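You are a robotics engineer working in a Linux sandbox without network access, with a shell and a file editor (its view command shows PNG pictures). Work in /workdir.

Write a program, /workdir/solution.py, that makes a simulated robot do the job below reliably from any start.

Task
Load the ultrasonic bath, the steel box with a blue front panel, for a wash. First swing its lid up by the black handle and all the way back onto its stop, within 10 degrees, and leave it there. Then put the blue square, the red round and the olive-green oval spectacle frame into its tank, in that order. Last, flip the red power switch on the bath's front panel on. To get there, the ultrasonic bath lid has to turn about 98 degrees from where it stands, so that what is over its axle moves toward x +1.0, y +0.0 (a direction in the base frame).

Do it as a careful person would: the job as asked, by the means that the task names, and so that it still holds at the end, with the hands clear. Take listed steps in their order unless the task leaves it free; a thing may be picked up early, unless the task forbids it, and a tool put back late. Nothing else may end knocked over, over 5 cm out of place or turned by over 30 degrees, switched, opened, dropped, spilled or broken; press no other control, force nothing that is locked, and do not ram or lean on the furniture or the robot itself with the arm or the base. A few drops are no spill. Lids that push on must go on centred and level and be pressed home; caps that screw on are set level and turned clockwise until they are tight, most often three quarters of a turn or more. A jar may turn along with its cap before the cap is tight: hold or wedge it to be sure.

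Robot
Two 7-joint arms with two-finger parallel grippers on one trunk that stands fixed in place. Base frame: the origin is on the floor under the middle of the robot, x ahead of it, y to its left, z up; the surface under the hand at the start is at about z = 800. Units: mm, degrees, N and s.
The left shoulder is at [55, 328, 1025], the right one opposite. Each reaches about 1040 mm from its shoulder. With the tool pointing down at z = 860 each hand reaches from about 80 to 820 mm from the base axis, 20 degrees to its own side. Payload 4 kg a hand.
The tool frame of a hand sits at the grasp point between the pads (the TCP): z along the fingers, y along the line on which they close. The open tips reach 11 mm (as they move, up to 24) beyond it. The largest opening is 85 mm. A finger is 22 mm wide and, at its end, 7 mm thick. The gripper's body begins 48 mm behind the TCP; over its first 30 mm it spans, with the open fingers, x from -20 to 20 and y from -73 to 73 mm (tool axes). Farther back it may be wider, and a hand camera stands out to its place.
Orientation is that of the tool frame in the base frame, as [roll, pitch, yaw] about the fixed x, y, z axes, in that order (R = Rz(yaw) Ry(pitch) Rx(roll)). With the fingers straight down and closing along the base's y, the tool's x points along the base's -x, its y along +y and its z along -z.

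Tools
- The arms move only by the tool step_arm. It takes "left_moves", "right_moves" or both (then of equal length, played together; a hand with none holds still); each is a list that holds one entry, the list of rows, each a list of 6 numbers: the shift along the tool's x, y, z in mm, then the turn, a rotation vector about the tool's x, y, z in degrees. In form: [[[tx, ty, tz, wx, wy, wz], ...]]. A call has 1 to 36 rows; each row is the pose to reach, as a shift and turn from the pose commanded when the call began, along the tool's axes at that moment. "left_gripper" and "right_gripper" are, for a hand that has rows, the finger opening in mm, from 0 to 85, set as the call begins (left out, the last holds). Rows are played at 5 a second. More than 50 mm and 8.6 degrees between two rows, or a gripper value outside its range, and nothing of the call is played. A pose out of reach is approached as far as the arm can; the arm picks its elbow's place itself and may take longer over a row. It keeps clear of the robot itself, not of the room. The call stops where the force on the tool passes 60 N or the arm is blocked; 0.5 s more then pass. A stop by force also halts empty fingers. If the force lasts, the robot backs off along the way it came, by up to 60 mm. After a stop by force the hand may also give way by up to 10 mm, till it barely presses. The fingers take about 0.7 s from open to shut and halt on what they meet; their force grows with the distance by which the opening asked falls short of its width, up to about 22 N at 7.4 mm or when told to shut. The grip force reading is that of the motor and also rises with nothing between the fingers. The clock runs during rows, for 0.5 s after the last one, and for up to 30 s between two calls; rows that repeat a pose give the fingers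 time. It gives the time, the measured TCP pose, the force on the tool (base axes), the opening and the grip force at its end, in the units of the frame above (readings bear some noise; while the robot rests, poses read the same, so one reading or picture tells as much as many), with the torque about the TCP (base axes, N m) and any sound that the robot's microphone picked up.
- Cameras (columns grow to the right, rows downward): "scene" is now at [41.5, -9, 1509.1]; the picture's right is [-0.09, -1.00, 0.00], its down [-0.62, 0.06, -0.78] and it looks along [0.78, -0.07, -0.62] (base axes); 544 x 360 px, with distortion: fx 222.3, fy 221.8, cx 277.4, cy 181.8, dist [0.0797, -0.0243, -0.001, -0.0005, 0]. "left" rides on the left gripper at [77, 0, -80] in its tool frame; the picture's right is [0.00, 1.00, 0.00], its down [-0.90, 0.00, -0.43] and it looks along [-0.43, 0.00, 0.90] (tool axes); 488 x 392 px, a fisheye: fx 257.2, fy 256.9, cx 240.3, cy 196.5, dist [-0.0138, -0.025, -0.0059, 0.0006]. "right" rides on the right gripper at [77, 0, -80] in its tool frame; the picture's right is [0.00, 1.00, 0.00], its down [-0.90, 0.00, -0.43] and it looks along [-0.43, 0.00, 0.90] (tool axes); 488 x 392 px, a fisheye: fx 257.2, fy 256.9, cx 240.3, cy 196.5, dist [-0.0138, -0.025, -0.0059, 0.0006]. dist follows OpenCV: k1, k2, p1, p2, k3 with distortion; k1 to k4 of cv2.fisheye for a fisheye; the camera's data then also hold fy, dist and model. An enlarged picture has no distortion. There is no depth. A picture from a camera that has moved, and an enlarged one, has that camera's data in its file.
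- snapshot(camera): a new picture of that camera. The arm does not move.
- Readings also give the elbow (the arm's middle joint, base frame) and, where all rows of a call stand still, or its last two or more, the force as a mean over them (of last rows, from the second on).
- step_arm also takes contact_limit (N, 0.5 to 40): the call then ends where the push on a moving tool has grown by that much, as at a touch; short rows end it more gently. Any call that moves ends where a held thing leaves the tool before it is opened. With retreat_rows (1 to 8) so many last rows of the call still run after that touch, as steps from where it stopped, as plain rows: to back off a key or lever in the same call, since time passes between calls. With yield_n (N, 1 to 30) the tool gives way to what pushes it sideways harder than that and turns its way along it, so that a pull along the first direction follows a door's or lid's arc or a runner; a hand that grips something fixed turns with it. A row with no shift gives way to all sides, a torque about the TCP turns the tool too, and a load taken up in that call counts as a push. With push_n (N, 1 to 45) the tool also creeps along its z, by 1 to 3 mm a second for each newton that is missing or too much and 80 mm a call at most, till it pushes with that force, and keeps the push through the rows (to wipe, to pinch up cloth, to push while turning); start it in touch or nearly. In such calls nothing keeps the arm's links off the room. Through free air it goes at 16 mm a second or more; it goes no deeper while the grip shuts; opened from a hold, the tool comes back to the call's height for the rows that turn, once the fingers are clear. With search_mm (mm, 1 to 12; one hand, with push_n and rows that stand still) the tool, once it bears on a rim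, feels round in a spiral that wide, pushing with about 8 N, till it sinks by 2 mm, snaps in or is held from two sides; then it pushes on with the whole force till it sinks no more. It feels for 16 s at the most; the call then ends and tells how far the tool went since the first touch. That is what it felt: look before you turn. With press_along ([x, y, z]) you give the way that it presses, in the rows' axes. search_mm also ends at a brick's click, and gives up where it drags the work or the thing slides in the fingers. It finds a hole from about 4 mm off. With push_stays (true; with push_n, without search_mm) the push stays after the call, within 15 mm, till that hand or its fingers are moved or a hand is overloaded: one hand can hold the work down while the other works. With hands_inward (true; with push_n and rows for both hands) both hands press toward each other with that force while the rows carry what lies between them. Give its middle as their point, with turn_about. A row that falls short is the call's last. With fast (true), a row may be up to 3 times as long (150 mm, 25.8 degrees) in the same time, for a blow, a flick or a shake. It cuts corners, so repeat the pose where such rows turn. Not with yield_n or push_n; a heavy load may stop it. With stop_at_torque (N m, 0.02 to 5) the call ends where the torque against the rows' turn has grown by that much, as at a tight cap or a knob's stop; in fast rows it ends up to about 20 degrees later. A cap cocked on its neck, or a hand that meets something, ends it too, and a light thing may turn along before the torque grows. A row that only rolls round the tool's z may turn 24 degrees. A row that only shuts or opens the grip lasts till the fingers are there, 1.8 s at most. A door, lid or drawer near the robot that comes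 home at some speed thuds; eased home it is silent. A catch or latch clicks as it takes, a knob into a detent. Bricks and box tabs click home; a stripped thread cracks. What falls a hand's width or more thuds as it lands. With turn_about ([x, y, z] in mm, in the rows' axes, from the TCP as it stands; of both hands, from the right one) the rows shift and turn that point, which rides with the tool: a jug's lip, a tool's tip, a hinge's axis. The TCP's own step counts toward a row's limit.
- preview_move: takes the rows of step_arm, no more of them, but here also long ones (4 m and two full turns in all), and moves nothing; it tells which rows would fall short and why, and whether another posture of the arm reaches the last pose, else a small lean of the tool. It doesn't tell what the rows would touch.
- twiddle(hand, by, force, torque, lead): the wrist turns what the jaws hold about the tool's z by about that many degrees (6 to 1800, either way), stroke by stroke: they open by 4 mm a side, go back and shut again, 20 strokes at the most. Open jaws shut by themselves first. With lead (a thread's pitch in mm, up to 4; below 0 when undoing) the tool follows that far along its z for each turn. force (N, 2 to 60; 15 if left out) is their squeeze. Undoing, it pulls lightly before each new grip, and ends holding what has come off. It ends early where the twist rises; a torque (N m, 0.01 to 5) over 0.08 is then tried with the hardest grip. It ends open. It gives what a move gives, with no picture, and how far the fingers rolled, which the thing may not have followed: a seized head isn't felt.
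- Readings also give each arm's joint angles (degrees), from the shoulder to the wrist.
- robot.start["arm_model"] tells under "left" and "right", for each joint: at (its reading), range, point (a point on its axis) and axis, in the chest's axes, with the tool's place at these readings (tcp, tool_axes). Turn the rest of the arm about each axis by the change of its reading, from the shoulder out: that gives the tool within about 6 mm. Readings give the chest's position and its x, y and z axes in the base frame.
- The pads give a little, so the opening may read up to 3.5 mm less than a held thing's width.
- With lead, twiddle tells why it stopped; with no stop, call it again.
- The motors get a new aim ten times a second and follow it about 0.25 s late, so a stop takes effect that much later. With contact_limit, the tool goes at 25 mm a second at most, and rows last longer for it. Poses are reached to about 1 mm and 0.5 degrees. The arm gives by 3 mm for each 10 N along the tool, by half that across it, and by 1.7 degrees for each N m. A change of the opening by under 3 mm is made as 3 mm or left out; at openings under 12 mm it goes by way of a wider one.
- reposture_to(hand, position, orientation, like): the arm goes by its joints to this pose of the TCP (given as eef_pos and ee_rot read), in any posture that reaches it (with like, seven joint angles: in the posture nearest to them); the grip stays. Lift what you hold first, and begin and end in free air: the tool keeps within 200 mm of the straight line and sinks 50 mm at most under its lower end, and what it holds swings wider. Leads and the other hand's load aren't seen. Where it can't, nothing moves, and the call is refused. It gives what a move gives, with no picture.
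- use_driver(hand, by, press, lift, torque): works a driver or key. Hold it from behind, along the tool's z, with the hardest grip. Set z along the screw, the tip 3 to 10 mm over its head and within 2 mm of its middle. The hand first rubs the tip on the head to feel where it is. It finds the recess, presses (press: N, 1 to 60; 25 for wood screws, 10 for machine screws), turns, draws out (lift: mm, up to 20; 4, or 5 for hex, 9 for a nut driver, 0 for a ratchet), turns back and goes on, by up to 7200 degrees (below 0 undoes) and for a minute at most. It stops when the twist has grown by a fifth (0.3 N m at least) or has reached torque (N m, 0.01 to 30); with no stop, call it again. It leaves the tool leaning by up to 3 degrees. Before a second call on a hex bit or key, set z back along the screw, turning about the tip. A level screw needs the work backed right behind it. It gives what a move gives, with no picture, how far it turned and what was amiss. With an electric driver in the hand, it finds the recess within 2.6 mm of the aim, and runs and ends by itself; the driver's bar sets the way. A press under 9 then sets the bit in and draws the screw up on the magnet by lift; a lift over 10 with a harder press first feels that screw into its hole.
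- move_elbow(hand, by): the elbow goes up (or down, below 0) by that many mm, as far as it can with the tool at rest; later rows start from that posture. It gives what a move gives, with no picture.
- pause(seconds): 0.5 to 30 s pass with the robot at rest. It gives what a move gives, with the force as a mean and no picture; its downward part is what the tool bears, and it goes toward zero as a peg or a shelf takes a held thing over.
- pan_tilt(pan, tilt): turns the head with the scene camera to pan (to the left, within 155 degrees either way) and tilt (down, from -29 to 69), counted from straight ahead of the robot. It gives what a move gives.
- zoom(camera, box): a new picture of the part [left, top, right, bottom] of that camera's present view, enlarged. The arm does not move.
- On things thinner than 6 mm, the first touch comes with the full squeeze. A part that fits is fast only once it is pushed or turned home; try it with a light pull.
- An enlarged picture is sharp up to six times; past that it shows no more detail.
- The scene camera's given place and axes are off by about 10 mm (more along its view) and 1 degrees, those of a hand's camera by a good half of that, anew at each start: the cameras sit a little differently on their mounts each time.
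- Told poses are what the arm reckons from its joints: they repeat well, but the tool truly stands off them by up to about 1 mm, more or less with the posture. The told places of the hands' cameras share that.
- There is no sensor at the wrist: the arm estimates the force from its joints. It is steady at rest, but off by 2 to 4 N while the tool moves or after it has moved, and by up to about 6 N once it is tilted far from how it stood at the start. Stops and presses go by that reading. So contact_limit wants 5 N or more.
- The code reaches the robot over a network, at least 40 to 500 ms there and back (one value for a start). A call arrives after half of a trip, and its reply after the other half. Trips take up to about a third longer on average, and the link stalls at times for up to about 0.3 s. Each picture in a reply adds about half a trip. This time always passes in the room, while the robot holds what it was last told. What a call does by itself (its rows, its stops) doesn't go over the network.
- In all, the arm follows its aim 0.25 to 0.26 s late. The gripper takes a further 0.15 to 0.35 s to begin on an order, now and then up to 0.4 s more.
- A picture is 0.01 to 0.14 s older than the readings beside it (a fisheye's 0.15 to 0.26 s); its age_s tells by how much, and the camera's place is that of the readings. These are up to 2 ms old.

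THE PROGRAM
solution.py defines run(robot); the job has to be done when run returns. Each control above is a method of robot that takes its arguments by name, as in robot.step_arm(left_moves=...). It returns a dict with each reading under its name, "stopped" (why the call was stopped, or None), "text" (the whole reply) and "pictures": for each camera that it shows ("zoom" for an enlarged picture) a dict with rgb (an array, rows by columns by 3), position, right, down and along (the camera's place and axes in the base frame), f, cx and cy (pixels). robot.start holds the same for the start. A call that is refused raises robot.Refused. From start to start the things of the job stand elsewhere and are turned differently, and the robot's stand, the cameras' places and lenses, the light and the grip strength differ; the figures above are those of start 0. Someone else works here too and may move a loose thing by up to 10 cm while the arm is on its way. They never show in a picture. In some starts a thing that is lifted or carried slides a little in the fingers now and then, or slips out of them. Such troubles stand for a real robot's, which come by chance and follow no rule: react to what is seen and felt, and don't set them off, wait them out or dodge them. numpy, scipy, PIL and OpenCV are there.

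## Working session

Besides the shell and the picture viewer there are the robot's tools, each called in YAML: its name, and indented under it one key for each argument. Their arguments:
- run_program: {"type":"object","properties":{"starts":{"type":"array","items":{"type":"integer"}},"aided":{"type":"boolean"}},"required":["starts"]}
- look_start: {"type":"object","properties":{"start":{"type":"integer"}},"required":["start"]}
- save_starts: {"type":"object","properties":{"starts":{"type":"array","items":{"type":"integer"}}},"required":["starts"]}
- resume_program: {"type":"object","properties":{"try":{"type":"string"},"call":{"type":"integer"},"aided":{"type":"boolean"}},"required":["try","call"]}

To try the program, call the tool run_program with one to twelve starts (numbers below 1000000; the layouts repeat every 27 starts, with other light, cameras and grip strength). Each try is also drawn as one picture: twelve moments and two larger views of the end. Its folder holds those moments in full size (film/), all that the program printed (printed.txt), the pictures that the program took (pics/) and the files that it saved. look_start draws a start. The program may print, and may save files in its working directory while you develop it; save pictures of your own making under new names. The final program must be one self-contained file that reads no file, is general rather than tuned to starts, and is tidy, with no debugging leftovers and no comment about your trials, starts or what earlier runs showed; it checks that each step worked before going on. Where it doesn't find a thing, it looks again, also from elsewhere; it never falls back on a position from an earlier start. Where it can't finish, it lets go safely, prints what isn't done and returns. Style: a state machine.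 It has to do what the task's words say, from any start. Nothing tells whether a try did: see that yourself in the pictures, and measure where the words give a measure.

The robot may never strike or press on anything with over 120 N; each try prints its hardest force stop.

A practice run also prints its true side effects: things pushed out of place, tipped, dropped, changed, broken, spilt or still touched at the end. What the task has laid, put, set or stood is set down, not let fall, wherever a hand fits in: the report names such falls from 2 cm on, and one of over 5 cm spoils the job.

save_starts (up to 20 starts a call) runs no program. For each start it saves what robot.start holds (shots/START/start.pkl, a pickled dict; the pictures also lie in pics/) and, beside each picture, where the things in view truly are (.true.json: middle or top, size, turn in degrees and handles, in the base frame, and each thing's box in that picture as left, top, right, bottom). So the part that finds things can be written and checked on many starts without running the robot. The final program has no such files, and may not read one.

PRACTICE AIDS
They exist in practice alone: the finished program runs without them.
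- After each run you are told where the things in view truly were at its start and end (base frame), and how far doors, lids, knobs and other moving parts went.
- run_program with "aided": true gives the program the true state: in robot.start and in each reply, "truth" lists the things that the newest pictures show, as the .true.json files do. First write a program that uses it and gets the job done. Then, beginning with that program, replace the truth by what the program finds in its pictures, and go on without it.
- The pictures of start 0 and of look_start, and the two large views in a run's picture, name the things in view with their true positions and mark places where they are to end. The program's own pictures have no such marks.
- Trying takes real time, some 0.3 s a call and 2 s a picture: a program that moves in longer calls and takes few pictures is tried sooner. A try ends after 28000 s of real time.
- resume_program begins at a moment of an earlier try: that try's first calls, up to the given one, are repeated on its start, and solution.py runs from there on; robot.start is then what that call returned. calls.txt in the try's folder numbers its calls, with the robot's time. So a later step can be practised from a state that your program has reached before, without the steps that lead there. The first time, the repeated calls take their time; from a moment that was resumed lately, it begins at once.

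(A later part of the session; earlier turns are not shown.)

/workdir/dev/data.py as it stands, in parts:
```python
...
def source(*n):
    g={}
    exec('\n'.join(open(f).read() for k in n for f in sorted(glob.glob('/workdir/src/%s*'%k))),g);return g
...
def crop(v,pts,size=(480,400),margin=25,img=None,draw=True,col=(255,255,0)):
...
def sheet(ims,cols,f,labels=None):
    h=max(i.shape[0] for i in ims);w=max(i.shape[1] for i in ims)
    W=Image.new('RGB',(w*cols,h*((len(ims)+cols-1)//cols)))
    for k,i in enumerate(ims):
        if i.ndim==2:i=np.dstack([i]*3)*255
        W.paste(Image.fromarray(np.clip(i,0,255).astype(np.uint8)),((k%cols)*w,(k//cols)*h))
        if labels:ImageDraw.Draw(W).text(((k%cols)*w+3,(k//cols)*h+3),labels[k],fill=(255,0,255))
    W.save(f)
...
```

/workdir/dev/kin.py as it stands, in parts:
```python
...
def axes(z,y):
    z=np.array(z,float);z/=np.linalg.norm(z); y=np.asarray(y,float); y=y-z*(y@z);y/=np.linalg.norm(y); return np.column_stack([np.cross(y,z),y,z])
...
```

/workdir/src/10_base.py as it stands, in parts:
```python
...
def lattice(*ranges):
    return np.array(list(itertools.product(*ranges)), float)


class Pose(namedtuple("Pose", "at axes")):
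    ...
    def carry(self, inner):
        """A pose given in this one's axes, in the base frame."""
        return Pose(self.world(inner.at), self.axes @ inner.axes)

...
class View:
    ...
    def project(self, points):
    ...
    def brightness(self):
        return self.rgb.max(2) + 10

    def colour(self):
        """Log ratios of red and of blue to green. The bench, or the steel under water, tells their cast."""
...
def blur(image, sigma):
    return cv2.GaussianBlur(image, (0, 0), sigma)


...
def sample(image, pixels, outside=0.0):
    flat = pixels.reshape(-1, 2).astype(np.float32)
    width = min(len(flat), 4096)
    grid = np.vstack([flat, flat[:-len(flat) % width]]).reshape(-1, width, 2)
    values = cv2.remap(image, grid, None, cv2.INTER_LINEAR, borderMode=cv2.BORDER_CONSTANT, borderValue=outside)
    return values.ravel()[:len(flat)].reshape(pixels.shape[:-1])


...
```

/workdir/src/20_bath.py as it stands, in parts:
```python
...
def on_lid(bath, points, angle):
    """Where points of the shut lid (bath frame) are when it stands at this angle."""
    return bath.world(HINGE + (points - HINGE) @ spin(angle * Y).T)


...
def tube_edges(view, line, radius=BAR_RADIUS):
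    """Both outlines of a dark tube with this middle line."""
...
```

run_program:
  starts: [3,7,12,23]
  aided: true

```text
start 3: the program ran to its end; ended at 738 s after 295 calls; force stops 0; side effects: dirty frame was dropped, not set down; dirty frame was dropped, not set down; round spectacle frame was let fall 9 cm into its place; oval spectacle frame was let fall 20 cm into its place; picture: runs/014_start3/film.png
truly, at the start (base frame, mm): ultrasonic bath lid middle [663.0, -50.0, 985.0], turned to -0.0 degrees (shut 0.0, open 98.0); square spectacle frame middle [334.0, 280.0, 825.0], turned -90.0 degrees; round spectacle frame middle [394.0, 280.0, 827.0], turned -90.0 degrees; oval spectacle frame middle [455.0, 280.0, 824.0], turned -90.0 degrees; ultrasonic bath power switch middle [526.0, 85.0, 845.0], turned to -0.0 degrees (shut 0.0, open 20.0); measuring jug middle [388.0, -370.0, 872.0], turned -90.0 degrees; left temple middle [349.0, 283.0, 830.0], turned to 8.0 degrees (shut 8.0, open 90.0); left temple middle [409.0, 283.0, 830.0], turned to 8.0 degrees (shut 8.0, open 90.0); right temple middle [400.0, 276.0, 830.0], turned to 0.0 degrees (shut 0.0, open 90.0); right temple middle [340.0, 276.0, 830.0], turned to 0.0 degrees (shut 0.0, open 90.0); right temple middle [460.0, 276.0, 829.0], turned to -0.0 degrees (shut 0.0, open 90.0); left temple middle [470.0, 283.0, 829.0], turned to 8.0 degrees (shut 8.0, open 90.0); unwashed dish middle [368.0, 280.0, 811.0], turned -90.0 degrees; ultrasonic bath start button middle [528.0, -170.0, 856.0], slid to -0.0 (shut 0.0, open 4.0); blow-off stand air button middle [635.0, 450.0, 846.0], slid to -0.0 (shut 0.0, open 4.0)
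truly, at the end (base frame, mm): ultrasonic bath lid middle [813.0, -50.0, 1122.0], turned to 98.0 degrees (shut 0.0, open 98.0); ultrasonic tank middle [665.0, -50.0, 934.0], turned -90.0 degrees; oval spectacle frame middle [414.0, 235.0, 819.0], turned -118.0 degrees; ultrasonic bath power switch middle [526.0, 85.0, 845.0], turned to -0.0 degrees (shut 0.0, open 20.0); measuring jug middle [388.0, -370.0, 872.0], turned -90.0 degrees; blow-off stand air button middle [635.0, 450.0, 846.0], slid to -0.0 (shut 0.0, open 4.0); left temple middle [410.0, 243.0, 833.0], turned to 8.0 degrees (shut 8.0, open 90.0); unwashed dish middle [368.0, 280.0, 811.0], turned -90.0 degrees; right temple middle [407.0, 235.0, 824.0], turned to -0.0 degrees (shut 0.0, open 90.0)
truly, parts that move: ultrasonic bath lid turns from 0 (shut) to 98 (open) degrees: -0 at the start, -0 to 98 on the way, 98 at the end; ultrasonic bath power switch turns from 0 (shut) to 20 (open) degrees: -0 at the start, -0 to -0 on the way, -0 at the end; left temple turns from 8 (shut) to 90 (open) degrees: 8 at the start, 8 to 8 on the way, 8 at the end; left temple turns from 8 (shut) to 90 (open) degrees: 8 at the start, 8 to 8 on the way, 8 at the end; right temple turns from 0 (shut) to 90 (open) degrees: 0 at the start, 0 to 0 on the way, 0 at the end; right temple turns from 0 (shut) to 90 (open) degrees: 0 at the start, 0 to 0 on the way, 0 at the end; right temple turns from 0 (shut) to 90 (open) degrees: -0 at the start, -0 to -0 on the way, -0 at the end; left temple turns from 8 (shut) to 90 (open) degrees: 8 at the start, 8 to 8 on the way, 8 at the end
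check_lid: the lid's handle is not to be seen
check_lid: the lid's handle is not to be seen
grip_handle: the handle is not between the fingers
practice drop square at [-123.   74.  266.]
set_down_frame: practice drop
The blue square frame is not in the hand.
practice drop round at [-12.  39. 268.]
set_down_frame: practice drop
The red round frame is not in the hand.
practice drop oval at [-188.  304.  267.]
set_down_frame: practice drop
The olive oval frame is not in the hand.
pick_frame: no hand can take the olive oval frame as it lies
pick_frame: no hand can take the olive oval frame as it lies
pick_frame: no hand can take the olive oval frame as it lies
pick_frame: no hand can take the olive oval frame as it lies
pick_frame: no hand can take the olive oval frame as it lies
pick_frame: no hand can take the olive oval frame as it lies
Not done: the olive oval frame is not in the tank; the power is not on

start 7: the program ran to its end; ended at 291 s after 152 calls; force stops 0; side effects: dirty frame on the floor; dirty frame was dropped, not set down; square spectacle frame was let fall 12 cm into its place; picture: runs/014_start7/film.png
truly, at the start (base frame, mm): ultrasonic bath lid middle [663.0, -100.0, 985.0], turned to -0.0 degrees (shut 0.0, open 98.0); square spectacle frame middle [431.0, 336.0, 825.0], turned -90.0 degrees; round spectacle frame middle [491.0, 336.0, 827.0], turned -90.0 degrees; oval spectacle frame middle [551.0, 336.0, 824.0], turned -90.0 degrees; ultrasonic bath power switch middle [526.0, 35.0, 845.0], turned to -0.0 degrees (shut 0.0, open 20.0); measuring jug middle [485.0, -314.0, 873.0], turned -90.0 degrees; right temple middle [437.0, 332.0, 830.0], turned to 0.0 degrees (shut 0.0, open 90.0); left temple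 middle [446.0, 339.0, 830.0], turned to 8.0 degrees (shut 8.0, open 90.0); right temple middle [497.0, 332.0, 830.0], turned to 0.0 degrees (shut 0.0, open 90.0); left temple middle [506.0, 339.0, 830.0], turned to 8.0 degrees (shut 8.0, open 90.0); ultrasonic bath start button middle [528.0, -220.0, 856.0], slid to -0.0 (shut 0.0, open 4.0); unwashed dish middle [465.0, 336.0, 811.0], turned -90.0 degrees; right temple middle [556.0, 332.0, 829.0], turned to 0.0 degrees (shut 0.0, open 90.0); left temple middle [566.0, 339.0, 829.0], turned to 8.0 degrees (shut 8.0, open 90.0); blow-off stand air button middle [635.0, 400.0, 846.0], slid to -0.0 (shut 0.0, open 4.0); ultrasonic bath timer middle [523.0, -38.0, 847.0], turned to 0.0 degrees (shut 0.0, open 90.0)
truly, at the end (base frame, mm): ultrasonic bath lid middle [812.0, -100.0, 1122.0], turned to 97.5 degrees (shut 0.0, open 98.0); ultrasonic tank middle [665.0, -100.0, 934.0], turned -90.0 degrees; round spectacle frame middle [520.0, 339.0, 820.0], turned -88.0 degrees; oval spectacle frame middle [554.0, 336.0, 824.0], turned -88.0 degrees; ultrasonic bath power switch middle [526.0, 35.0, 845.0], turned to -0.0 degrees (shut 0.0, open 20.0); measuring jug middle [485.0, -314.0, 873.0], turned -90.0 degrees; blow-off stand air button middle [635.0, 400.0, 846.0], slid to -0.0 (shut 0.0, open 4.0); unwashed dish middle [465.0, 336.0, 811.0], turned -90.0 degrees; right temple middle [560.0, 333.0, 829.0], turned to -0.0 degrees (shut 0.0, open 90.0); left temple middle [570.0, 340.0, 827.0], turned to 8.0 degrees (shut 8.0, open 90.0); left temple middle [522.0, 344.0, 806.0], turned to 8.0 degrees (shut 8.0, open 90.0); ultrasonic bath start button middle [528.0, -220.0, 856.0], slid to -0.0 (shut 0.0, open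 4.0); plano lens blank middle [375.0, 820.0, 804.0], turned 90.0 degrees
truly, parts that move: ultrasonic bath lid turns from 0 (shut) to 98 (open) degrees: -0 at the start, -0 to 98 on the way, 97.5 at the end; ultrasonic bath power switch turns from 0 (shut) to 20 (open) degrees: -0 at the start, -0 to -0 on the way, -0 at the end; right temple turns from 0 (shut) to 90 (open) degrees: 0 at the start, 0 to 0 on the way, 0 at the end; left temple turns from 8 (shut) to 90 (open) degrees: 8 at the start, 8 to 8 on the way, 8 at the end; right temple turns from 0 (shut) to 90 (open) degrees: 0 at the start, 0 to 0 on the way, 0 at the end; left temple turns from 8 (shut) to 90 (open) degrees: 8 at the start, 8 to 8 on the way, 8 at the end; ultrasonic bath start button slides from 0 (shut) to 4 (open) mm: -0 at the start, -0 to -0 on the way, -0 at the end; right temple turns from 0 (shut) to 90 (open) degrees: 0 at the start, 0 to 0 on the way, -0 at the end
practice drop square at [-194.  336.  266.]
set_down_frame: practice drop
The blue square frame is not in the hand.
The blue square frame is not to be found.
Not done: the blue square frame is not in the tank; the red round frame is not in the tank; the olive oval frame is not in the tank; the power is not on

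start 12: the program ran to its end; ended at 342 s after 159 calls; force stops 0; side effects: dirty frame was dropped, not set down; square spectacle frame was let fall 23 cm into its place; picture: runs/014_start12/film.png
truly, at the start (base frame, mm): ultrasonic bath lid middle [613.0, -200.0, 985.0], turned to -0.0 degrees (shut 0.0, open 98.0); square spectacle frame middle [307.0, 130.0, 825.0], turned -90.0 degrees; round spectacle frame middle [367.0, 130.0, 827.0], turned -90.0 degrees; oval spectacle frame middle [428.0, 130.0, 824.0], turned -90.0 degrees; ultrasonic bath power switch middle [476.0, -65.0, 845.0], turned to -0.0 degrees (shut 0.0, open 20.0); ultrasonic bath start button middle [478.0, -320.0, 856.0], slid to -0.0 (shut 0.0, open 4.0); measuring jug middle [361.0, -520.0, 872.0], turned -90.0 degrees; blow-off stand air button middle [585.0, 300.0, 846.0], slid to -0.0 (shut 0.0, open 4.0); ultrasonic bath timer middle [473.0, -138.0, 847.0], turned to 0.0 degrees (shut 0.0, open 90.0); left temple middle [382.0, 133.0, 830.0], turned to 8.0 degrees (shut 8.0, open 90.0); left temple middle [322.0, 133.0, 830.0], turned to 8.0 degrees (shut 8.0, open 90.0); right temple middle [373.0, 126.0, 830.0], turned to 0.0 degrees (shut 0.0, open 90.0); left temple middle [443.0, 133.0, 829.0], turned to 8.0 degrees (shut 8.0, open 90.0); right temple middle [433.0, 126.0, 829.0], turned to -0.0 degrees (shut 0.0, open 90.0); right temple middle [313.0, 126.0, 830.0], turned to 0.0 degrees (shut 0.0, open 90.0); unwashed dish middle [341.0, 130.0, 811.0], turned -90.0 degrees
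truly, at the end (base frame, mm): ultrasonic bath lid middle [723.0, -200.0, 1120.0], turned to 80.8 degrees (shut 0.0, open 98.0); square spectacle frame middle [408.0, 15.0, 807.0], turned -167.0 degrees; ultrasonic tank middle [615.0, -200.0, 934.0], turned -90.0 degrees; round spectacle frame middle [367.0, 133.0, 827.0], turned -90.0 degrees; oval spectacle frame middle [427.0, 141.0, 824.0], turned -91.0 degrees; ultrasonic bath power switch middle [476.0, -65.0, 845.0], turned to -0.0 degrees (shut 0.0, open 20.0); measuring jug middle [361.0, -520.0, 872.0], turned -90.0 degrees; ultrasonic bath start button middle [478.0, -320.0, 856.0], slid to -0.0 (shut 0.0, open 4.0); plano lens blank middle [325.0, 720.0, 804.0], turned 90.0 degrees; blow-off stand air button middle [585.0, 300.0, 846.0], slid to -0.0 (shut 0.0, open 4.0); sponge middle [715.0, -510.0, 816.0]
truly, parts that move: ultrasonic bath lid turns from 0 (shut) to 98 (open) degrees: -0 at the start, -0 to 80.8 on the way, 80.8 at the end; ultrasonic bath power switch turns from 0 (shut) to 20 (open) degrees: -0 at the start, -0 to -0 on the way, -0 at the end; ultrasonic bath start button slides from 0 (shut) to 4 (open) mm: -0 at the start, -0 to -0 on the way, -0 at the end; blow-off stand air button slides from 0 (shut) to 4 (open) mm: -0 at the start, -0 to -0 on the way, -0 at the end; ultrasonic bath timer turns from 0 (shut) to 90 (open) degrees: 0 at the start, 0 to 0 on the way, 0 at the end; left temple turns from 8 (shut) to 90 (open) degrees: 8 at the start, 8 to 8 on the way, 8 at the end; left temple turns from 8 (shut) to 90 (open) degrees: 8 at the start, 8 to 8 on the way, 8 at the end; right temple turns from 0 (shut) to 90 (open) degrees: 0 at the start, 0 to 0 on the way, 0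 at the end
practice drop square at [-189.  173.  266.]
set_down_frame: practice drop
The blue square frame is not in the hand.
pick_frame: the fingers met something beside the blue square frame
pick_frame: the fingers met something beside the blue square frame
pick_frame: the fingers met something beside the blue square frame
pick_frame: the fingers met something beside the blue square frame
pick_frame: the fingers met something beside the blue square frame
pick_frame: the fingers met something beside the blue square frame
Not done: the blue square frame is not in the tank; the red round frame is not in the tank; the olive oval frame is not in the tank; the power is not on

start 23: the program ran to its end; ended at 183 s after 94 calls; force stops 0; side effects: none; picture: runs/014_start23/film.png
truly, at the start (base frame, mm): ultrasonic bath lid middle [663.0, -250.0, 985.0], turned to -0.0 degrees (shut 0.0, open 98.0); square spectacle frame middle [431.0, 135.0, 825.0], turned -90.0 degrees; round spectacle frame middle [491.0, 135.0, 827.0], turned -90.0 degrees; oval spectacle frame middle [552.0, 135.0, 824.0], turned -90.0 degrees; ultrasonic bath power switch middle [526.0, -115.0, 845.0], turned to -0.0 degrees (shut 0.0, open 20.0); ultrasonic bath start button middle [528.0, -370.0, 856.0], slid to -0.0 (shut 0.0, open 4.0); measuring jug middle [485.0, -516.0, 872.0], turned -90.0 degrees; ultrasonic bath timer middle [523.0, -188.0, 847.0], turned to 0.0 degrees (shut 0.0, open 90.0); left temple middle [446.0, 138.0, 830.0], turned to 8.0 degrees (shut 8.0, open 90.0); right temple middle [437.0, 131.0, 830.0], turned to 0.0 degrees (shut 0.0, open 90.0); left temple middle [506.0, 138.0, 830.0], turned to 8.0 degrees (shut 8.0, open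 90.0); right temple middle [497.0, 131.0, 830.0], turned to 0.0 degrees (shut 0.0, open 90.0); unwashed dish middle [465.0, 135.0, 811.0], turned -90.0 degrees; blow-off stand air button middle [635.0, 250.0, 846.0], slid to -0.0 (shut 0.0, open 4.0); right temple middle [557.0, 131.0, 829.0], turned to -0.0 degrees (shut 0.0, open 90.0); left temple middle [567.0, 138.0, 829.0], turned to 8.0 degrees (shut 8.0, open 90.0)
truly, at the end (base frame, mm): ultrasonic bath lid middle [762.0, -250.0, 1118.0], turned to 76.0 degrees (shut 0.0, open 98.0); square spectacle frame middle [431.0, 135.0, 825.0], turned -90.0 degrees; ultrasonic tank middle [665.0, -250.0, 934.0], turned -90.0 degrees; round spectacle frame middle [491.0, 135.0, 827.0], turned -90.0 degrees; oval spectacle frame middle [552.0, 135.0, 824.0], turned -90.0 degrees; ultrasonic bath power switch middle [526.0, -115.0, 845.0], turned to -0.0 degrees (shut 0.0, open 20.0); measuring jug middle [485.0, -516.0, 872.0], turned -90.0 degrees; ultrasonic bath start button middle [528.0, -370.0, 856.0], slid to -0.0 (shut 0.0, open 4.0); plano lens blank middle [375.0, 670.0, 804.0], turned 90.0 degrees
truly, parts that move: ultrasonic bath lid turns from 0 (shut) to 98 (open) degrees: -0 at the start, -0 to 77.1 on the way, 76 at the end; ultrasonic bath power switch turns from 0 (shut) to 20 (open) degrees: -0 at the start, -0 to -0 on the way, -0 at the end; ultrasonic bath start button slides from 0 (shut) to 4 (open) mm: -0 at the start, -0 to -0 on the way, -0 at the end; ultrasonic bath timer turns from 0 (shut) to 90 (open) degrees: 0 at the start, 0 to 0 on the way, 0 at the end; left temple turns from 8 (shut) to 90 (open) degrees: 8 at the start, 8 to 8 on the way, 8 at the end; right temple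 turns from 0 (shut) to 90 (open) degrees: 0 at the start, 0 to 0 on the way, 0 at the end; left temple turns from 8 (shut) to 90 (open) degrees: 8 at the start, 8 to 8 on the way, 8 at the end; right temple turns from 0 (shut) to 90 (open) degrees: 0 at the start, 0 to 0 on the way, 0 at the end
grip_handle: the handle is not between the fingers
grip_handle: the handle is not between the fingers
grip_handle: the handle is not between the fingers
Not done: the lid is not back on its stop; the blue square frame is not in the tank; the red round frame is not in the tank; the olive oval frame is not in the tank; the power is not on
```

```bash
cd /workdir && for s in 3 7 12 23; do echo "--- $s"; grep -n "=====\|lid_angle\|fit_bath\|TROUBLE" runs/014_start$s/log.txt | head -32 | cut -c1-110 | tr '\n' ';' ; echo; ls runs/014_start$s/pics | grep png | head -16 | tr '\n' ' '; echo; done; cat mont.py
```

```text
--- 3
1:# ===== make_room square;6:# ===== measure_bath square;14:# fit_bath  [664.5 -49.2 798.3] y[  0 100   0] z[  0   0 100];15:# ===== grip_handle square;19:# ===== swing_lid square;23:# ===== check_lid square;26:# lid_angle  71.20;27:# ===== seat_lid square;32:# ===== check_lid square;35:# lid_angle  None;40:# lid_angle  None;45:# lid_angle  None;46:# TROUBLE the lid's handle is not to be seen;47:# ===== recover square;51:# ===== check_lid square;56:# lid_angle  None;61:# lid_angle  None;66:# lid_angle  None;67:# TROUBLE the lid's handle is not to be seen;68:# ===== recover square;72:# ===== check_lid square;77:# lid_angle  None;82:# lid_angle  17.81;83:# ===== grip_handle square;87:# TROUBLE the handle is not between the fingers;88:# ===== recover square;92:# ===== check_lid square;97:# lid_angle  71.71;98:# ===== seat_lid square;103:# ===== check_lid square;106:#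 lid_angle  98.54;107:# ===== locate_frame square;
000_left.png 000_right.png 000_scene.png 006_scene.png 012_right.png 024_right.png 032_right.png 038_right.png 044_right.png 055_right.png 061_right.png 067_right.png 078_right.png 084_right.png 098_right.png 106_right.png 
--- 7
1:# ===== make_room square;6:# ===== measure_bath square;14:# fit_bath  [ 665.1 -100.2  799.4] y[  0 100   0] z[  0   0 100];15:# ===== grip_handle square;19:# ===== swing_lid square;23:# ===== check_lid square;26:# lid_angle  72.95;27:# ===== seat_lid square;32:# ===== check_lid square;35:# lid_angle  97.54;36:# ===== locate_frame square;50:# ===== view_frame square;63:# ===== pick_frame square;74:# ===== lift_frame square;79:# ===== set_down_frame square;83:# TROUBLE practice drop;84:# ===== recover square;89:# ===== locate_frame square;138:# ===== view_frame square;156:# ===== locate_frame square;212:# ===== view_frame square;230:# ===== locate_frame square;358:# ===== give_up square;
000_left.png 000_right.png 000_scene.png 006_scene.png 012_right.png 024_right.png 032_right.png 036_scene.png 038_zoom.png 043_right.png 047_right.png 054_right.png 062_right.png 073_zoom.png 075_zoom.png 078_zoom.png 
--- 12
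1:# ===== make_room square;6:# ===== measure_bath square;14:# fit_bath  [ 616.1 -199.1  799.1] y[  0 100   0] z[  0   0 100];15:# ===== grip_handle square;19:# ===== swing_lid square;23:# ===== check_lid square;26:# lid_angle  80.29;27:# ===== seat_lid square;32:# ===== check_lid square;35:# lid_angle  101.71;36:# ===== locate_frame square;50:# ===== view_frame square;63:# ===== pick_frame square;74:# ===== lift_frame square;79:# ===== set_down_frame square;83:# TROUBLE practice drop;84:# ===== recover square;89:# ===== locate_frame square;98:# ===== view_frame square;111:# ===== pick_frame square;121:# TROUBLE the fingers met something beside the blue square frame;122:# ===== recover square;126:# ===== view_frame square;139:# ===== pick_frame square;149:# TROUBLE the fingers met something beside the blue square frame;150:# ===== recover square;154:# ===== view_frame square;167:# ===== pick_frame square;177:# TROUBLE the fingers met something beside the blue square frame;178:# ===== recover square;182:# ===== view_frame square;195:# ===== pick_frame square;
000_left.png 000_right.png 000_scene.png 006_scene.png 012_right.png 024_right.png 032_right.png 036_scene.png 038_zoom.png 043_right.png 046_right.png 054_right.png 062_right.png 073_zoom.png 078_right.png 081_right.png 
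--- 23
1:# ===== make_room square;6:# ===== measure_bath square;14:# fit_bath  [ 665.4 -250.2  798.9] y[  0 100   0] z[  0   0 100];15:# ===== grip_handle square;19:# ===== swing_lid square;23:# ===== check_lid square;26:# lid_angle  76.96;27:# ===== seat_lid square;32:# ===== check_lid square;35:# lid_angle  None;40:# lid_angle  17.40;41:# ===== grip_handle square;45:# TROUBLE the handle is not between the fingers;46:# ===== recover square;50:# ===== check_lid square;55:# lid_angle  78.03;56:# ===== seat_lid square;61:# ===== check_lid square;64:# lid_angle  None;69:# lid_angle  17.58;70:# ===== grip_handle square;74:# TROUBLE the handle is not between the fingers;75:# ===== recover square;79:# ===== check_lid square;84:# lid_angle  77.99;85:# ===== seat_lid square;90:# ===== check_lid square;93:# lid_angle  None;98:# lid_angle  17.41;99:# ===== grip_handle square;103:# TROUBLE the handle is not between the fingers;104:# ===== recover square;
000_left.png 000_right.png 000_scene.png 006_scene.png 012_right.png 024_right.png 032_right.png 038_right.png 053_right.png 061_right.png 067_right.png 082_right.png 090_right.png 096_right.png 109_right.png 
import sys
from PIL import Image, ImageDraw
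def mont(files,out,cols=3,scale=1.0):
    ims=[Image.open(f).convert('RGB') for f in files]
    ims=[i.resize((int(i.width*scale),int(i.height*scale)),Image.LANCZOS) for i in ims]
    w=max(i.width for i in ims);h=max(i.height for i in ims)
    rows=(len(ims)+cols-1)//cols
    W=Image.new('RGB',(w*cols,h*rows))
    for k,i in enumerate(ims):
        W.paste(i,((k%cols)*w,(k//cols)*h))
        ImageDraw.Draw(W).text(((k%cols)*w+3,(k//cols)*h+3),'/'.join(files[k].split('/')[-3:]),fill=(255,255,0))
    W.save(out)
if __name__=='__main__':
    mont(sys.argv[4:],sys.argv[1],int(sys.argv[2]),float(sys.argv[3]))
```

```bash
cd /workdir && sed -n 27,35p runs/014_start12/log.txt | cut -c1-200; sed -n 27,35p runs/014_start23/log.txt | cut -c1-200; sed -n 27,35p runs/014_start3/log.txt | cut -c1-200; python mont.py pics/m1.png 3 1 runs/014_start12/pics/024_right.png runs/014_start12/pics/032_right.png runs/014_start23/pics/032_right.png runs/014_start23/pics/038_right.png runs/014_start3/pics/032_right.png runs/014_start3/pics/106_right.png
```

```text
# ===== seat_lid square
19 step_arm right 48.0 [685.3, -208.0, 1322.0] F [1.1, -0.8, -2.4] w 0.0 q [ -0.  22. -24.  44.  15.  74.  -8.] elb 1417 []
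20 step_arm right 49.2 [718.1, -202.7, 1274.0] F [0.5, 0.1, -2.1] w 0.0 q [ -0.  24. -23.  50.  16.  66.  -9.] elb 1409 []
21 step_arm right 53.7 [808.9, -202.0, 1255.7] F [1.3, 0.4, -1.8] w 0.0 q [  5.  41. -23.  24.  20.  75.  -4.] elb 1343 []
22 step_arm right 55.9 [762.7, -208.5, 1313.2] F [0.9, -0.2, -1.9] w 0.0 q [  5.  37. -23.  20.  19.  82.  -4.] elb 1363 []
# ===== check_lid square
23 step_arm right 57.0 [761.6, -208.8, 1313.3] F [0.8, -0.2, -2.4] w 0.0 q [  5.  36. -23.  20.  19.  82.  -4.] elb 1365 []
25 snapshot ['taken']
# lid_angle  101.71
# ===== seat_lid square
19 step_arm right 48.4 [713.8, -255.7, 1316.8] F [1.5, -1.7, -2.0] w 0.0 q [ -1.  20. -15.  49.  10.  65.  -5.] elb 1420 []
20 step_arm right 49.6 [750.2, -250.8, 1271.8] F [1.9, 0.1, -0.2] w 0.0 q [ -0.  24. -14.  52.  10.  59.  -6.] elb 1409 []
21 step_arm right 54.7 [856.7, -250.9, 1253.8] F [1.1, 0.0, -0.6] w 0.0 q [  4.  47. -12.  14.  11.  74.  -1.] elb 1313 []
22 step_arm right 56.2 [804.3, -255.6, 1309.5] F [0.8, 0.2, 0.1] w 0.0 q [  3.  39. -12.  18.  11.  77.  -2.] elb 1353 []
# ===== check_lid square
23 step_arm right 57.1 [805.0, -255.4, 1309.4] F [-0.1, -0.8, 0.7] w 0.0 q [  3.  39. -12.  18.  11.  78.  -2.] elb 1351 []
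25 snapshot ['taken']
# lid_angle  None
# ===== seat_lid square
19 step_arm right 48.7 [682.4, -71.1, 1305.4] F [-1.9, -0.4, -0.8] w 0.0 q [  6.  19. -29.  61.  22.  51. -16.] elb 1424 []
20 step_arm right 49.8 [721.6, -57.5, 1265.4] F [-1.0, -0.8, 0.2] w 0.0 q [  8.  24. -27.  61.  25.  46. -18.] elb 1410 []
21 step_arm right 56.0 [853.4, -54.5, 1250.5] F [-2.5, 0.9, -1.2] w 0.0 q [ 14.  48. -28.  21.  26.  60.  -5.] elb 1311 []
22 step_arm right 57.5 [797.5, -71.8, 1300.6] F [-0.8, 0.4, 0.8] w 0.0 q [ 11.  37. -28.  32.  25.  60.  -8.] elb 1362 []
# ===== check_lid square
23 step_arm right 58.5 [797.6, -71.8, 1301.1] F [-0.8, 1.0, 0.5] w 0.0 q [ 11.  37. -28.  32.  25.  60.  -8.] elb 1362 []
25 snapshot ['taken']
# lid_angle  None
```

View /workdir/pics/m1.png

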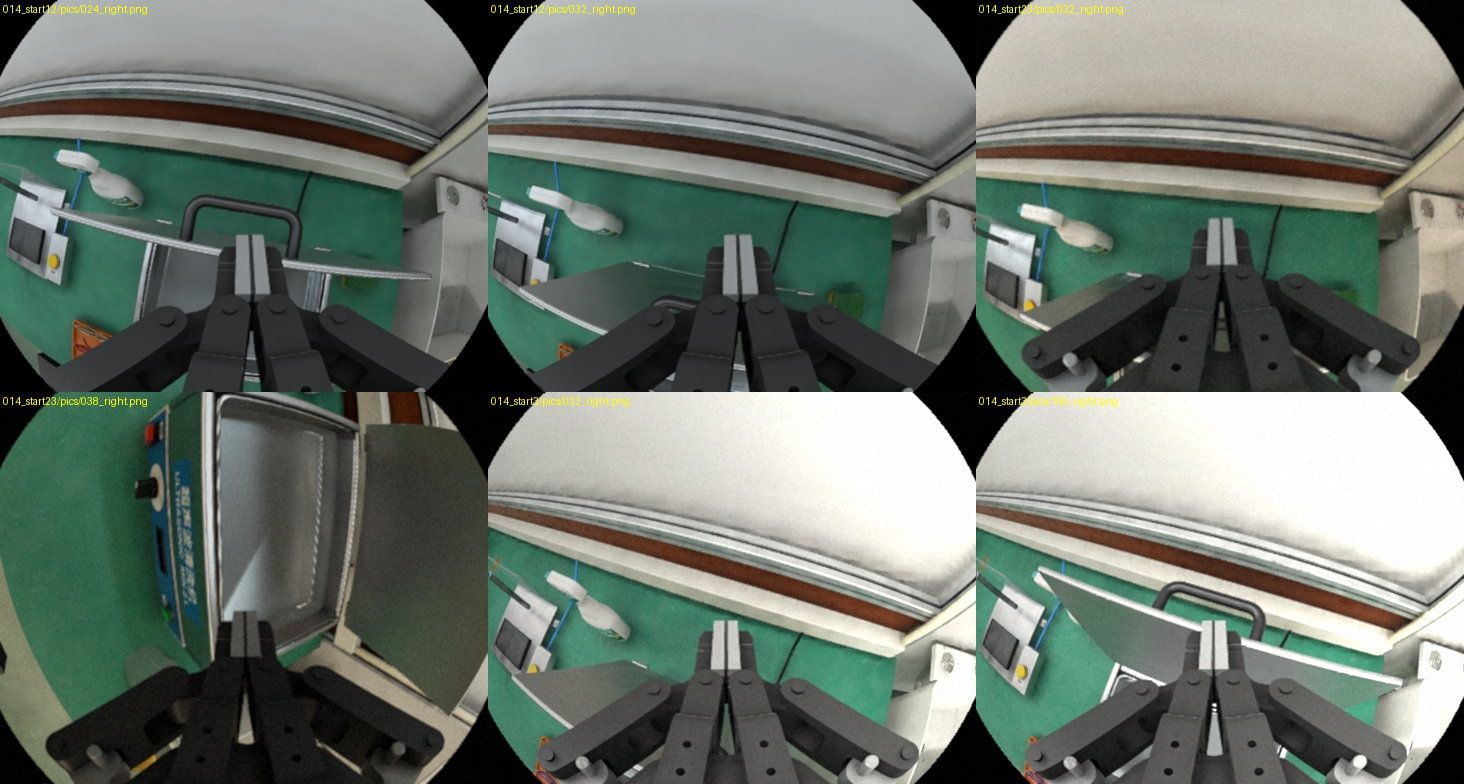

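```bash
cd /workdir/dev && head -c 600 ../runs/014_start12/pics/032_right.json; echo; cat > lidset.py <<'EOF'
from data import *
import json,os
def pic(f):
    d=json.load(open(f[:-4]+'.json'));d['rgb']=np.array(Image.open(f).convert('RGB'));return d
def load(run,g,n=14):
    """bath, [(file, view)] for the right hand's pictures"""
    Pose=g['Pose'];M=g['NOMINAL_MOUNT'];mount,_=g['calibrate_mount'](pic(run+'/pics/000_right.png'),85.2);out=[]
    for f in sorted(glob.glob(run+'/pics/*_right.png'))[1:n]:
        v=g['View'](pic(f));ax=v.camera.axes@M.axes.T;T=Pose(v.camera.at-ax@M.at,ax);v.camera=T.carry(mount);v.tool=T;out.append((f,v))
    bath=g['fit_bath'](out[0][1],g['find_bath'](g['View'](pic(run+'/pics/006_scene.png'))))
    return bath,out
EOF
cat > t13.py <<'EOF'
from lidset import *
g=source(10,20,30);lattice,on_lid,blur,sample,tube_edges,Y=[g[k] for k in 'lattice on_lid blur sample tube_edges Y'.split()]
def probe(view,bath):
    image,line=view.brightness(),g['handle_line']()[2:-2]
    trials=lattice(np.arange(0,102,0.4),range(-6,7,2))
    lines=np.array([on_lid(bath,line+s*Y,a) for a,s in trials])
    c=g['edge_contrast'](blur(image,1.0),*tube_edges(view,lines),2.5);start=trials[c.argmax()]
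    x,q=g['fit_edges'](blur(image,0.6),lambda x:tube_edges(view,on_lid(bath,line+[x[2],x[1],0],x[0])),[*start,0],[2,4,4])
    P=on_lid(bath,line+[x[2],x[1],0],x[0]);uv=view.project(P);r,b=view.colour()
    return x,q,c.max(),np.percentile(sample(image,uv),[50,80]),np.percentile(np.hypot(sample(r,uv),sample(b,uv)),[50,80]),P
ims=[];lab=[]
for run in sorted(glob.glob('/workdir/runs/01[234]_*')):
    bath,V=load(run,g,16 if '014' in run else 4)
    for f,v in V:
        x,q,c,br,ch,P=probe(v,bath)
        if q>0.35:
            print(run[-11:],f[-13:-10],x,'q %.2f c %.2f'%(q,c),br.round(),ch)
            if q<0.8: ims.append(crop(v,P,(240,180),20));lab.append('%s %s %.0f q%.2f'%(run[-7:],f[-13:-10],x[0],q))
sheet(ims[:30],6,'/workdir/pics/m2.png',lab)
EOF
python t13.py
```

```text
{"position": [764.6, -207.9, 1424.3], "right": [0.1699, -0.9854, 0.0025], "down": [-0.944, -0.1635, -0.2866], "along": [0.2828, 0.0463, -0.9581], "f": 257.2, "cx": 240.3, "cy": 196.5, "fy": 256.9, "dist": [-0.0138, -0.025, -0.0059, 0.0006], "model": "fisheye", "age_s": 0.221}
012_start18 012 [-0.24 -0.53  0.98] q 0.94 c 0.99 [92. 98.] [0.07 0.07]
012_start18 024 [75.94  3.49 -1.42] q 0.94 c 0.85 [91. 94.] [0.04 0.04]
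012_start18 032 [97.63  4.07 -1.63] q 0.96 c 0.98 [91. 94.] [0.02 0.03]
013_start19 012 [-0.55 -1.05  2.22] q 0.90 c 1.00 [ 96. 105.] [0.06 0.07]
013_start19 024 [78.61  5.65 -2.66] q 0.94 c 0.78 [116. 119.] [0.01 0.02]
013_start19 032 [100.2    7.86   1.19] q 0.44 c 0.65 [85. 96.] [0.42 0.51]
013_start20 012 [-0.54 -0.84  1.66] q 0.94 c 0.91 [77. 80.] [0.05 0.06]
013_start20 024 [77.47  0.82  0.85] q 0.98 c 0.84 [93. 98.] [0.03 0.04]
013_start20 032 [98.25  0.24  0.95] q 1.00 c 0.99 [114. 119.] [0.02 0.02]
013_start21 012 [-0.34 -0.63  1.25] q 0.94 c 0.96 [75. 77.] [0.06 0.07]
013_start21 024 [76.83  0.71  1.31] q 0.96 c 0.89 [79. 84.] [0.04 0.05]
013_start21 032 [97.98  0.37  2.44] q 0.94 c 0.96 [90. 93.] [0.02 0.02]
013_start22 012 [-0.39 -0.57  1.31] q 0.92 c 0.94 [72. 74.] [0.05 0.07]
013_start22 024 [80.12  2.46 -0.2 ] q 0.96 c 0.78 [ 99. 109.] [0.03 0.03]
013_start22 032 [98.04  2.89  0.47] q 0.87 c 0.88 [114. 118.] [0.01 0.01]
013_start23 012 [-0.57 -0.79  1.96] q 0.88 c 0.97 [77. 82.] [0.08 0.09]
013_start23 024 [77.04 -0.81 -0.24] q 0.96 c 0.85 [81. 83.] [0.04 0.05]
013_start23 032 [95.37 -1.45 -0.11] q 0.56 c 0.84 [97. 99.] [0.02 0.04]
013_start24 012 [-0.34 -0.8   1.28] q 0.92 c 0.95 [ 99. 102.] [0.06 0.06]
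013_start24 024 [75.22 -0.1   1.97] q 0.98 c 0.90 [101. 107.] [0.02 0.02]
013_start24 032 [98.15 -0.66  1.92] q 0.94 c 0.99 [114. 118.] [0.02 0.03]
013_start25 012 [-0.66 -1.02  2.31] q 0.92 c 0.96 [57. 61.] [0.07 0.07]
013_start25 024 [76.74  0.41  0.97] q 0.96 c 0.92 [82. 84.] [0.03 0.04]
013_start25 032 [97.97 -0.2   1.46] q 0.62 c 0.84 [87. 87.] [0.01 0.02]
013_start26 012 [-0.61 -0.71  2.  ] q 0.96 c 0.94 [76. 79.] [0.06 0.07]
013_start26 024 [80.13  0.67  0.84] q 0.92 c 0.84 [87. 91.] [0.02 0.03]
013_start26 032 [98.    0.15  1.18] q 0.87 c 0.91 [95. 97.] [0.01 0.02]
014_start12 012 [-0.35 -0.52  1.38] q 0.90 c 0.99 [67. 73.] [0.07 0.07]
014_start12 024 [80.29  0.71  0.03] q 0.98 c 0.90 [84. 87.] [0.02 0.03]
014_start12 032 [100.24  -5.06  -0.27] q 0.37 c 0.43 [93. 97.] [0.65 0.68]
014_start12 043 [ 1.97 -8.22 -2.88] q 0.60 c 0.52 [15. 17.] [0.06 0.08]
014_start12 078 [ 0.3   2.03 -0.38] q 0.50 c 0.59 [ 94. 109.] [0.03 0.05]
014_start12 099 [2.68 0.61 2.35] q 0.58 c 0.75 [66. 90.] [0.03 0.05]
014_start12 119 [2.83 4.48 2.95] q 0.56 c 0.67 [70. 88.] [0.03 0.06]
014_start23 012 [-0.6  -0.89  2.12] q 0.90 c 0.97 [81. 86.] [0.08 0.09]
014_start23 024 [77.02 -0.79 -0.08] q 0.98 c 0.86 [82. 84.] [0.04 0.05]
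014_start23 032 [98.81 -3.98 -2.38] q 0.37 c 0.50 [136. 140.] [0.14 0.59]
014_start23 038 [17.56  6.53 -0.93] q 0.60 c 0.53 [68. 76.] [0.03 0.04]
014_start23 053 [78.13 -2.59  4.5 ] q 0.77 c 0.70 [51. 67.] [0.54 0.61]
014_start23 067 [17.71  5.78 -2.69] q 0.56 c 0.54 [77. 83.] [0.03 0.05]
014_start23 082 [78.03 -2.9   4.  ] q 0.73 c 0.72 [49. 67.] [0.54 0.61]
014_start23 096 [17.52  2.47 -0.17] q 0.50 c 0.49 [69. 90.] [0.04 0.07]
014_start23 109 [78.02 -2.71  3.65] q 0.75 c 0.71 [49. 60.] [0.56 0.59]
/014_start3 012 [-1.14 -2.02  3.26] q 0.83 c 0.89 [ 97. 101.] [0.04 0.06]
/014_start3 024 [71.12  0.25  0.85] q 0.98 c 0.94 [ 99. 102.] [0.03 0.03]
/014_start3 038 [17.5   5.07  0.04] q 0.50 c 0.43 [113. 131.] [0.03 0.04]
/014_start3 061 [17.64  2.81 -1.29] q 0.52 c 0.41 [114. 134.] [0.03 0.05]
/014_start3 084 [17.54  6.37  1.09] q 0.56 c 0.45 [110. 128.] [0.03 0.04]
/014_start3 098 [71.66  0.25  0.94] q 1.00 c 0.93 [103. 107.] [0.03 0.03]
/014_start3 106 [98.52  0.15  1.65] q 0.96 c 0.98 [131. 135.] [0.02 0.03]
/014_start7 012 [-0.74 -1.1   2.49] q 0.90 c 0.95 [69. 71.] [0.05 0.06]
/014_start7 024 [72.97  0.63 -0.05] q 1.00 c 0.85 [86. 88.] [0.04 0.04]
/014_start7 032 [97.55  0.27  0.48] q 1.00 c 0.98 [ 99. 102.] [0.02 0.02]
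```

View /workdir/pics/m2.png

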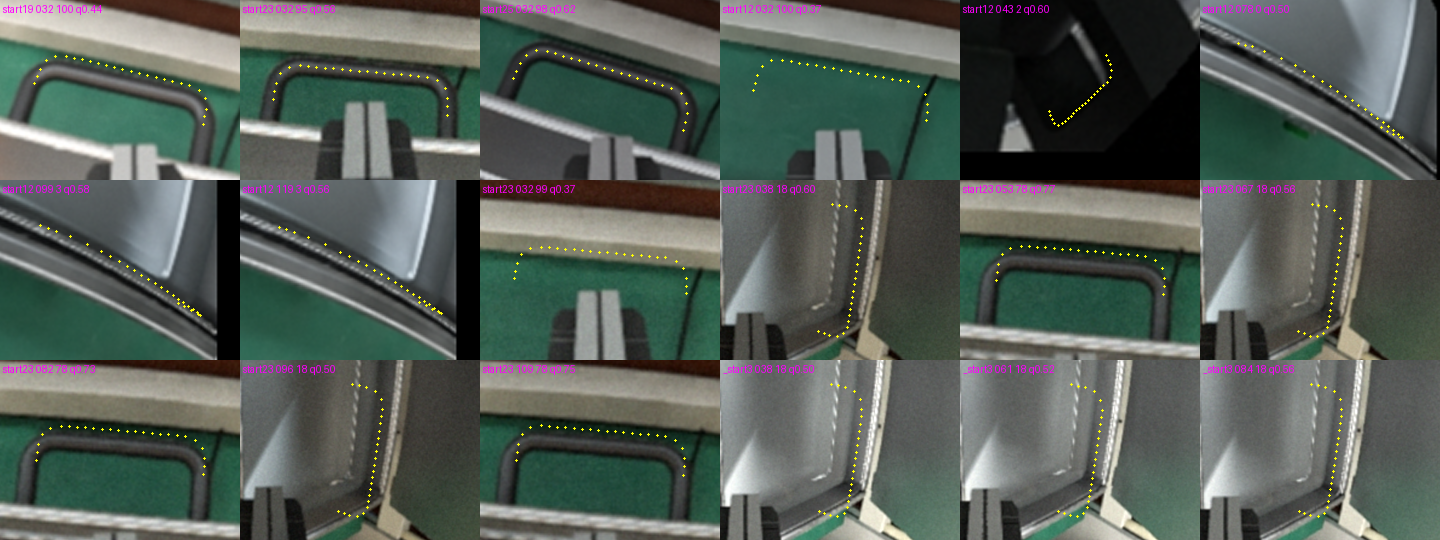

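```bash
cd /workdir/dev && sed -i 's/image,line=view.brightness(),/image,line=view.brightness()*np.exp(2*np.maximum(np.hypot(*view.colour())-0.12,0)),/; s/if q>0.35:/if q>0.35 or c>0.6:/; s/if q<0.8:/if q<0.86:/' t13.py && python t13.py | awk '{print $1,$2,$3,$4,$5,$6,$7,$8,$9,$10,$11}' | cut -c5-62 | paste - - 
```

```text
start18 012 [-0.24 -0.52 0.97] q 0.94 c 0.99 [92. 98.]	start18 024 [75.93 3.15 -2.85] q 0.87 c 1.00 [93. 96.]
start18 032 [97.38 3.83 -3.08] q 1.00 c 1.00 [90. 92.]	start19 012 [-0.55 -1.05 2.22] q 0.90 c 1.00 [ 96.
start19 024 [78.65 5.59 -3.57] q 0.92 c 0.99 [120. 124.]	start19 032 [97.81 7.34 -3.49] q 0.98 c 0.99 [131. 135.]
start20 012 [-0.54 -0.84 1.66] q 0.94 c 0.91 [77. 80.]	start20 024 [77.5 0.73 0.49] q 0.94 c 0.99 [ 96.
start20 032 [98.09 0.14 -0.06] q 0.96 c 1.00 [111. 117.]	start21 012 [-0.34 -0.63 1.23] q 0.94 c 0.96 [75. 77.]
start21 024 [76.86 0.66 0.23] q 0.85 c 1.00 [81. 88.]	start21 032 [97.79 0.3 1.14] q 0.92 c 1.00 [88. 93.]
start22 012 [-0.39 -0.57 1.31] q 0.92 c 0.94 [72. 74.]	start22 024 [80.15 2.36 -0.82] q 0.88 c 1.00 [106. 113.]
start22 032 [97.98 2.93 0.15] q 0.92 c 0.98 [112. 116.]	start23 012 [-0.57 -0.79 1.96] q 0.88 c 0.97 [77. 82.]
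start23 024 [77.08 -0.83 -0.46] q 0.90 c 1.00 [83. 85.]	start23 032 [95.27 -1.49 -0.86] q 0.62 c 0.99 [96. 99.]
start24 012 [-0.34 -0.8 1.28] q 0.92 c 0.95 [ 99.	start24 024 [75.25 -0.1 1.52] q 0.92 c 1.00 [105. 110.]
start24 032 [97.93 -0.76 0.62] q 0.87 c 1.00 [111. 115.]	start25 012 [-0.66 -1.02 2.31] q 0.92 c 0.96 [57. 61.]
start25 024 [76.8 0.32 0.08] q 0.87 c 1.00 [88. 89.]	start25 032 [97.85 -0.2 0.8 ] q 0.92 c 0.98 [85.
start26 012 [-0.61 -0.7 1.98] q 0.96 c 0.94 [76. 79.]	start26 024 [80.17 0.63 0.37] q 0.87 c 1.00 [89. 93.]
start26 032 [97.93 0.23 0.86] q 0.88 c 1.00 [94. 97.]	start12 012 [-0.35 -0.52 1.38] q 0.90 c 0.99 [67. 73.]
start12 024 [80.34 0.66 -0.73] q 0.94 c 1.00 [89. 91.]	start12 043 [ 1.98 -8.23 -2.87] q 0.60 c 0.52 [15.
start12 078 [ 0.3 2.03 -0.38] q 0.50 c 0.59 [	start12 099 [2.68 0.61 2.35] q 0.58 c 0.75 [66. 90.]
start12 119 [2.83 4.48 2.95] q 0.56 c 0.67 [70. 88.]	start23 012 [-0.61 -0.88 2.12] q 0.90 c 0.97 [81. 86.]
start23 024 [77.05 -0.93 -0.97] q 0.92 c 1.00 [84. 86.]	start23 032 [98.7 -6. -2.96] q 0.71 c 0.73 [144. 148.]
start23 038 [17.6 6.68 -1.69] q 0.60 c 0.56 [68. 73.]	start23 053 [75.98 -0.85 -1.01] q 0.81 c 0.99 [76. 86.]
start23 061 [98.58 -4.74 -3.91] q 0.73 c 0.72 [140. 146.]	start23 067 [17.72 5.77 -2.78] q 0.58 c 0.58 [78. 83.]
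start23 082 [75.92 -0.81 -1.07] q 0.83 c 0.98 [80. 88.]	start23 090 [98.47 -5.23 -3.79] q 0.71 c 0.71 [142. 149.]
start23 096 [17.56 2.53 -0.8 ] q 0.58 c 0.52 [69.	start23 109 [75.93 -0.91 -1.03] q 0.81 c 0.99 [72. 80.]
_start3 012 [-1.14 -2.02 3.26] q 0.83 c 0.89 [ 97.	_start3 024 [71.15 0.11 -0.33] q 0.92 c 1.00 [103. 106.]
_start3 032 [95.75 -1.18 -5.75] q 0.63 c 0.67 [172. 379.]	_start3 038 [17.52 5.53 -0.21] q 0.50 c 0.44 [113. 155.]
_start3 044 [95.65 -1.17 -6.06] q 0.67 c 0.68 [168. 349.]	_start3 055 [96.04 -0.21 -4.47] q 0.65 c 0.67 [179. 369.]
_start3 061 [17.59 9.42 -0.68] q 0.58 c 0.41 [113. 132.]	_start3 067 [95.9 1.82 -4.31] q 0.71 c 0.69 [164. 322.]
_start3 078 [95.8 -0.98 -5.12] q 0.63 c 0.68 [179. 397.]	_start3 084 [17.53 6.14 1.34] q 0.58 c 0.45 [110. 137.]
_start3 098 [71.7 0.04 0.19] q 0.96 c 1.00 [106. 111.]	_start3 106 [98.51 0.16 1.59] q 0.92 c 1.00 [130. 135.]
_start7 012 [-0.74 -1.1 2.49] q 0.90 c 0.95 [69. 71.]	_start7 024 [73. 0.53 -0.8 ] q 0.92 c 1.00 [90.
_start7 032 [97.32 0.21 -0.74] q 0.98 c 1.00 [96. 98.]	
```

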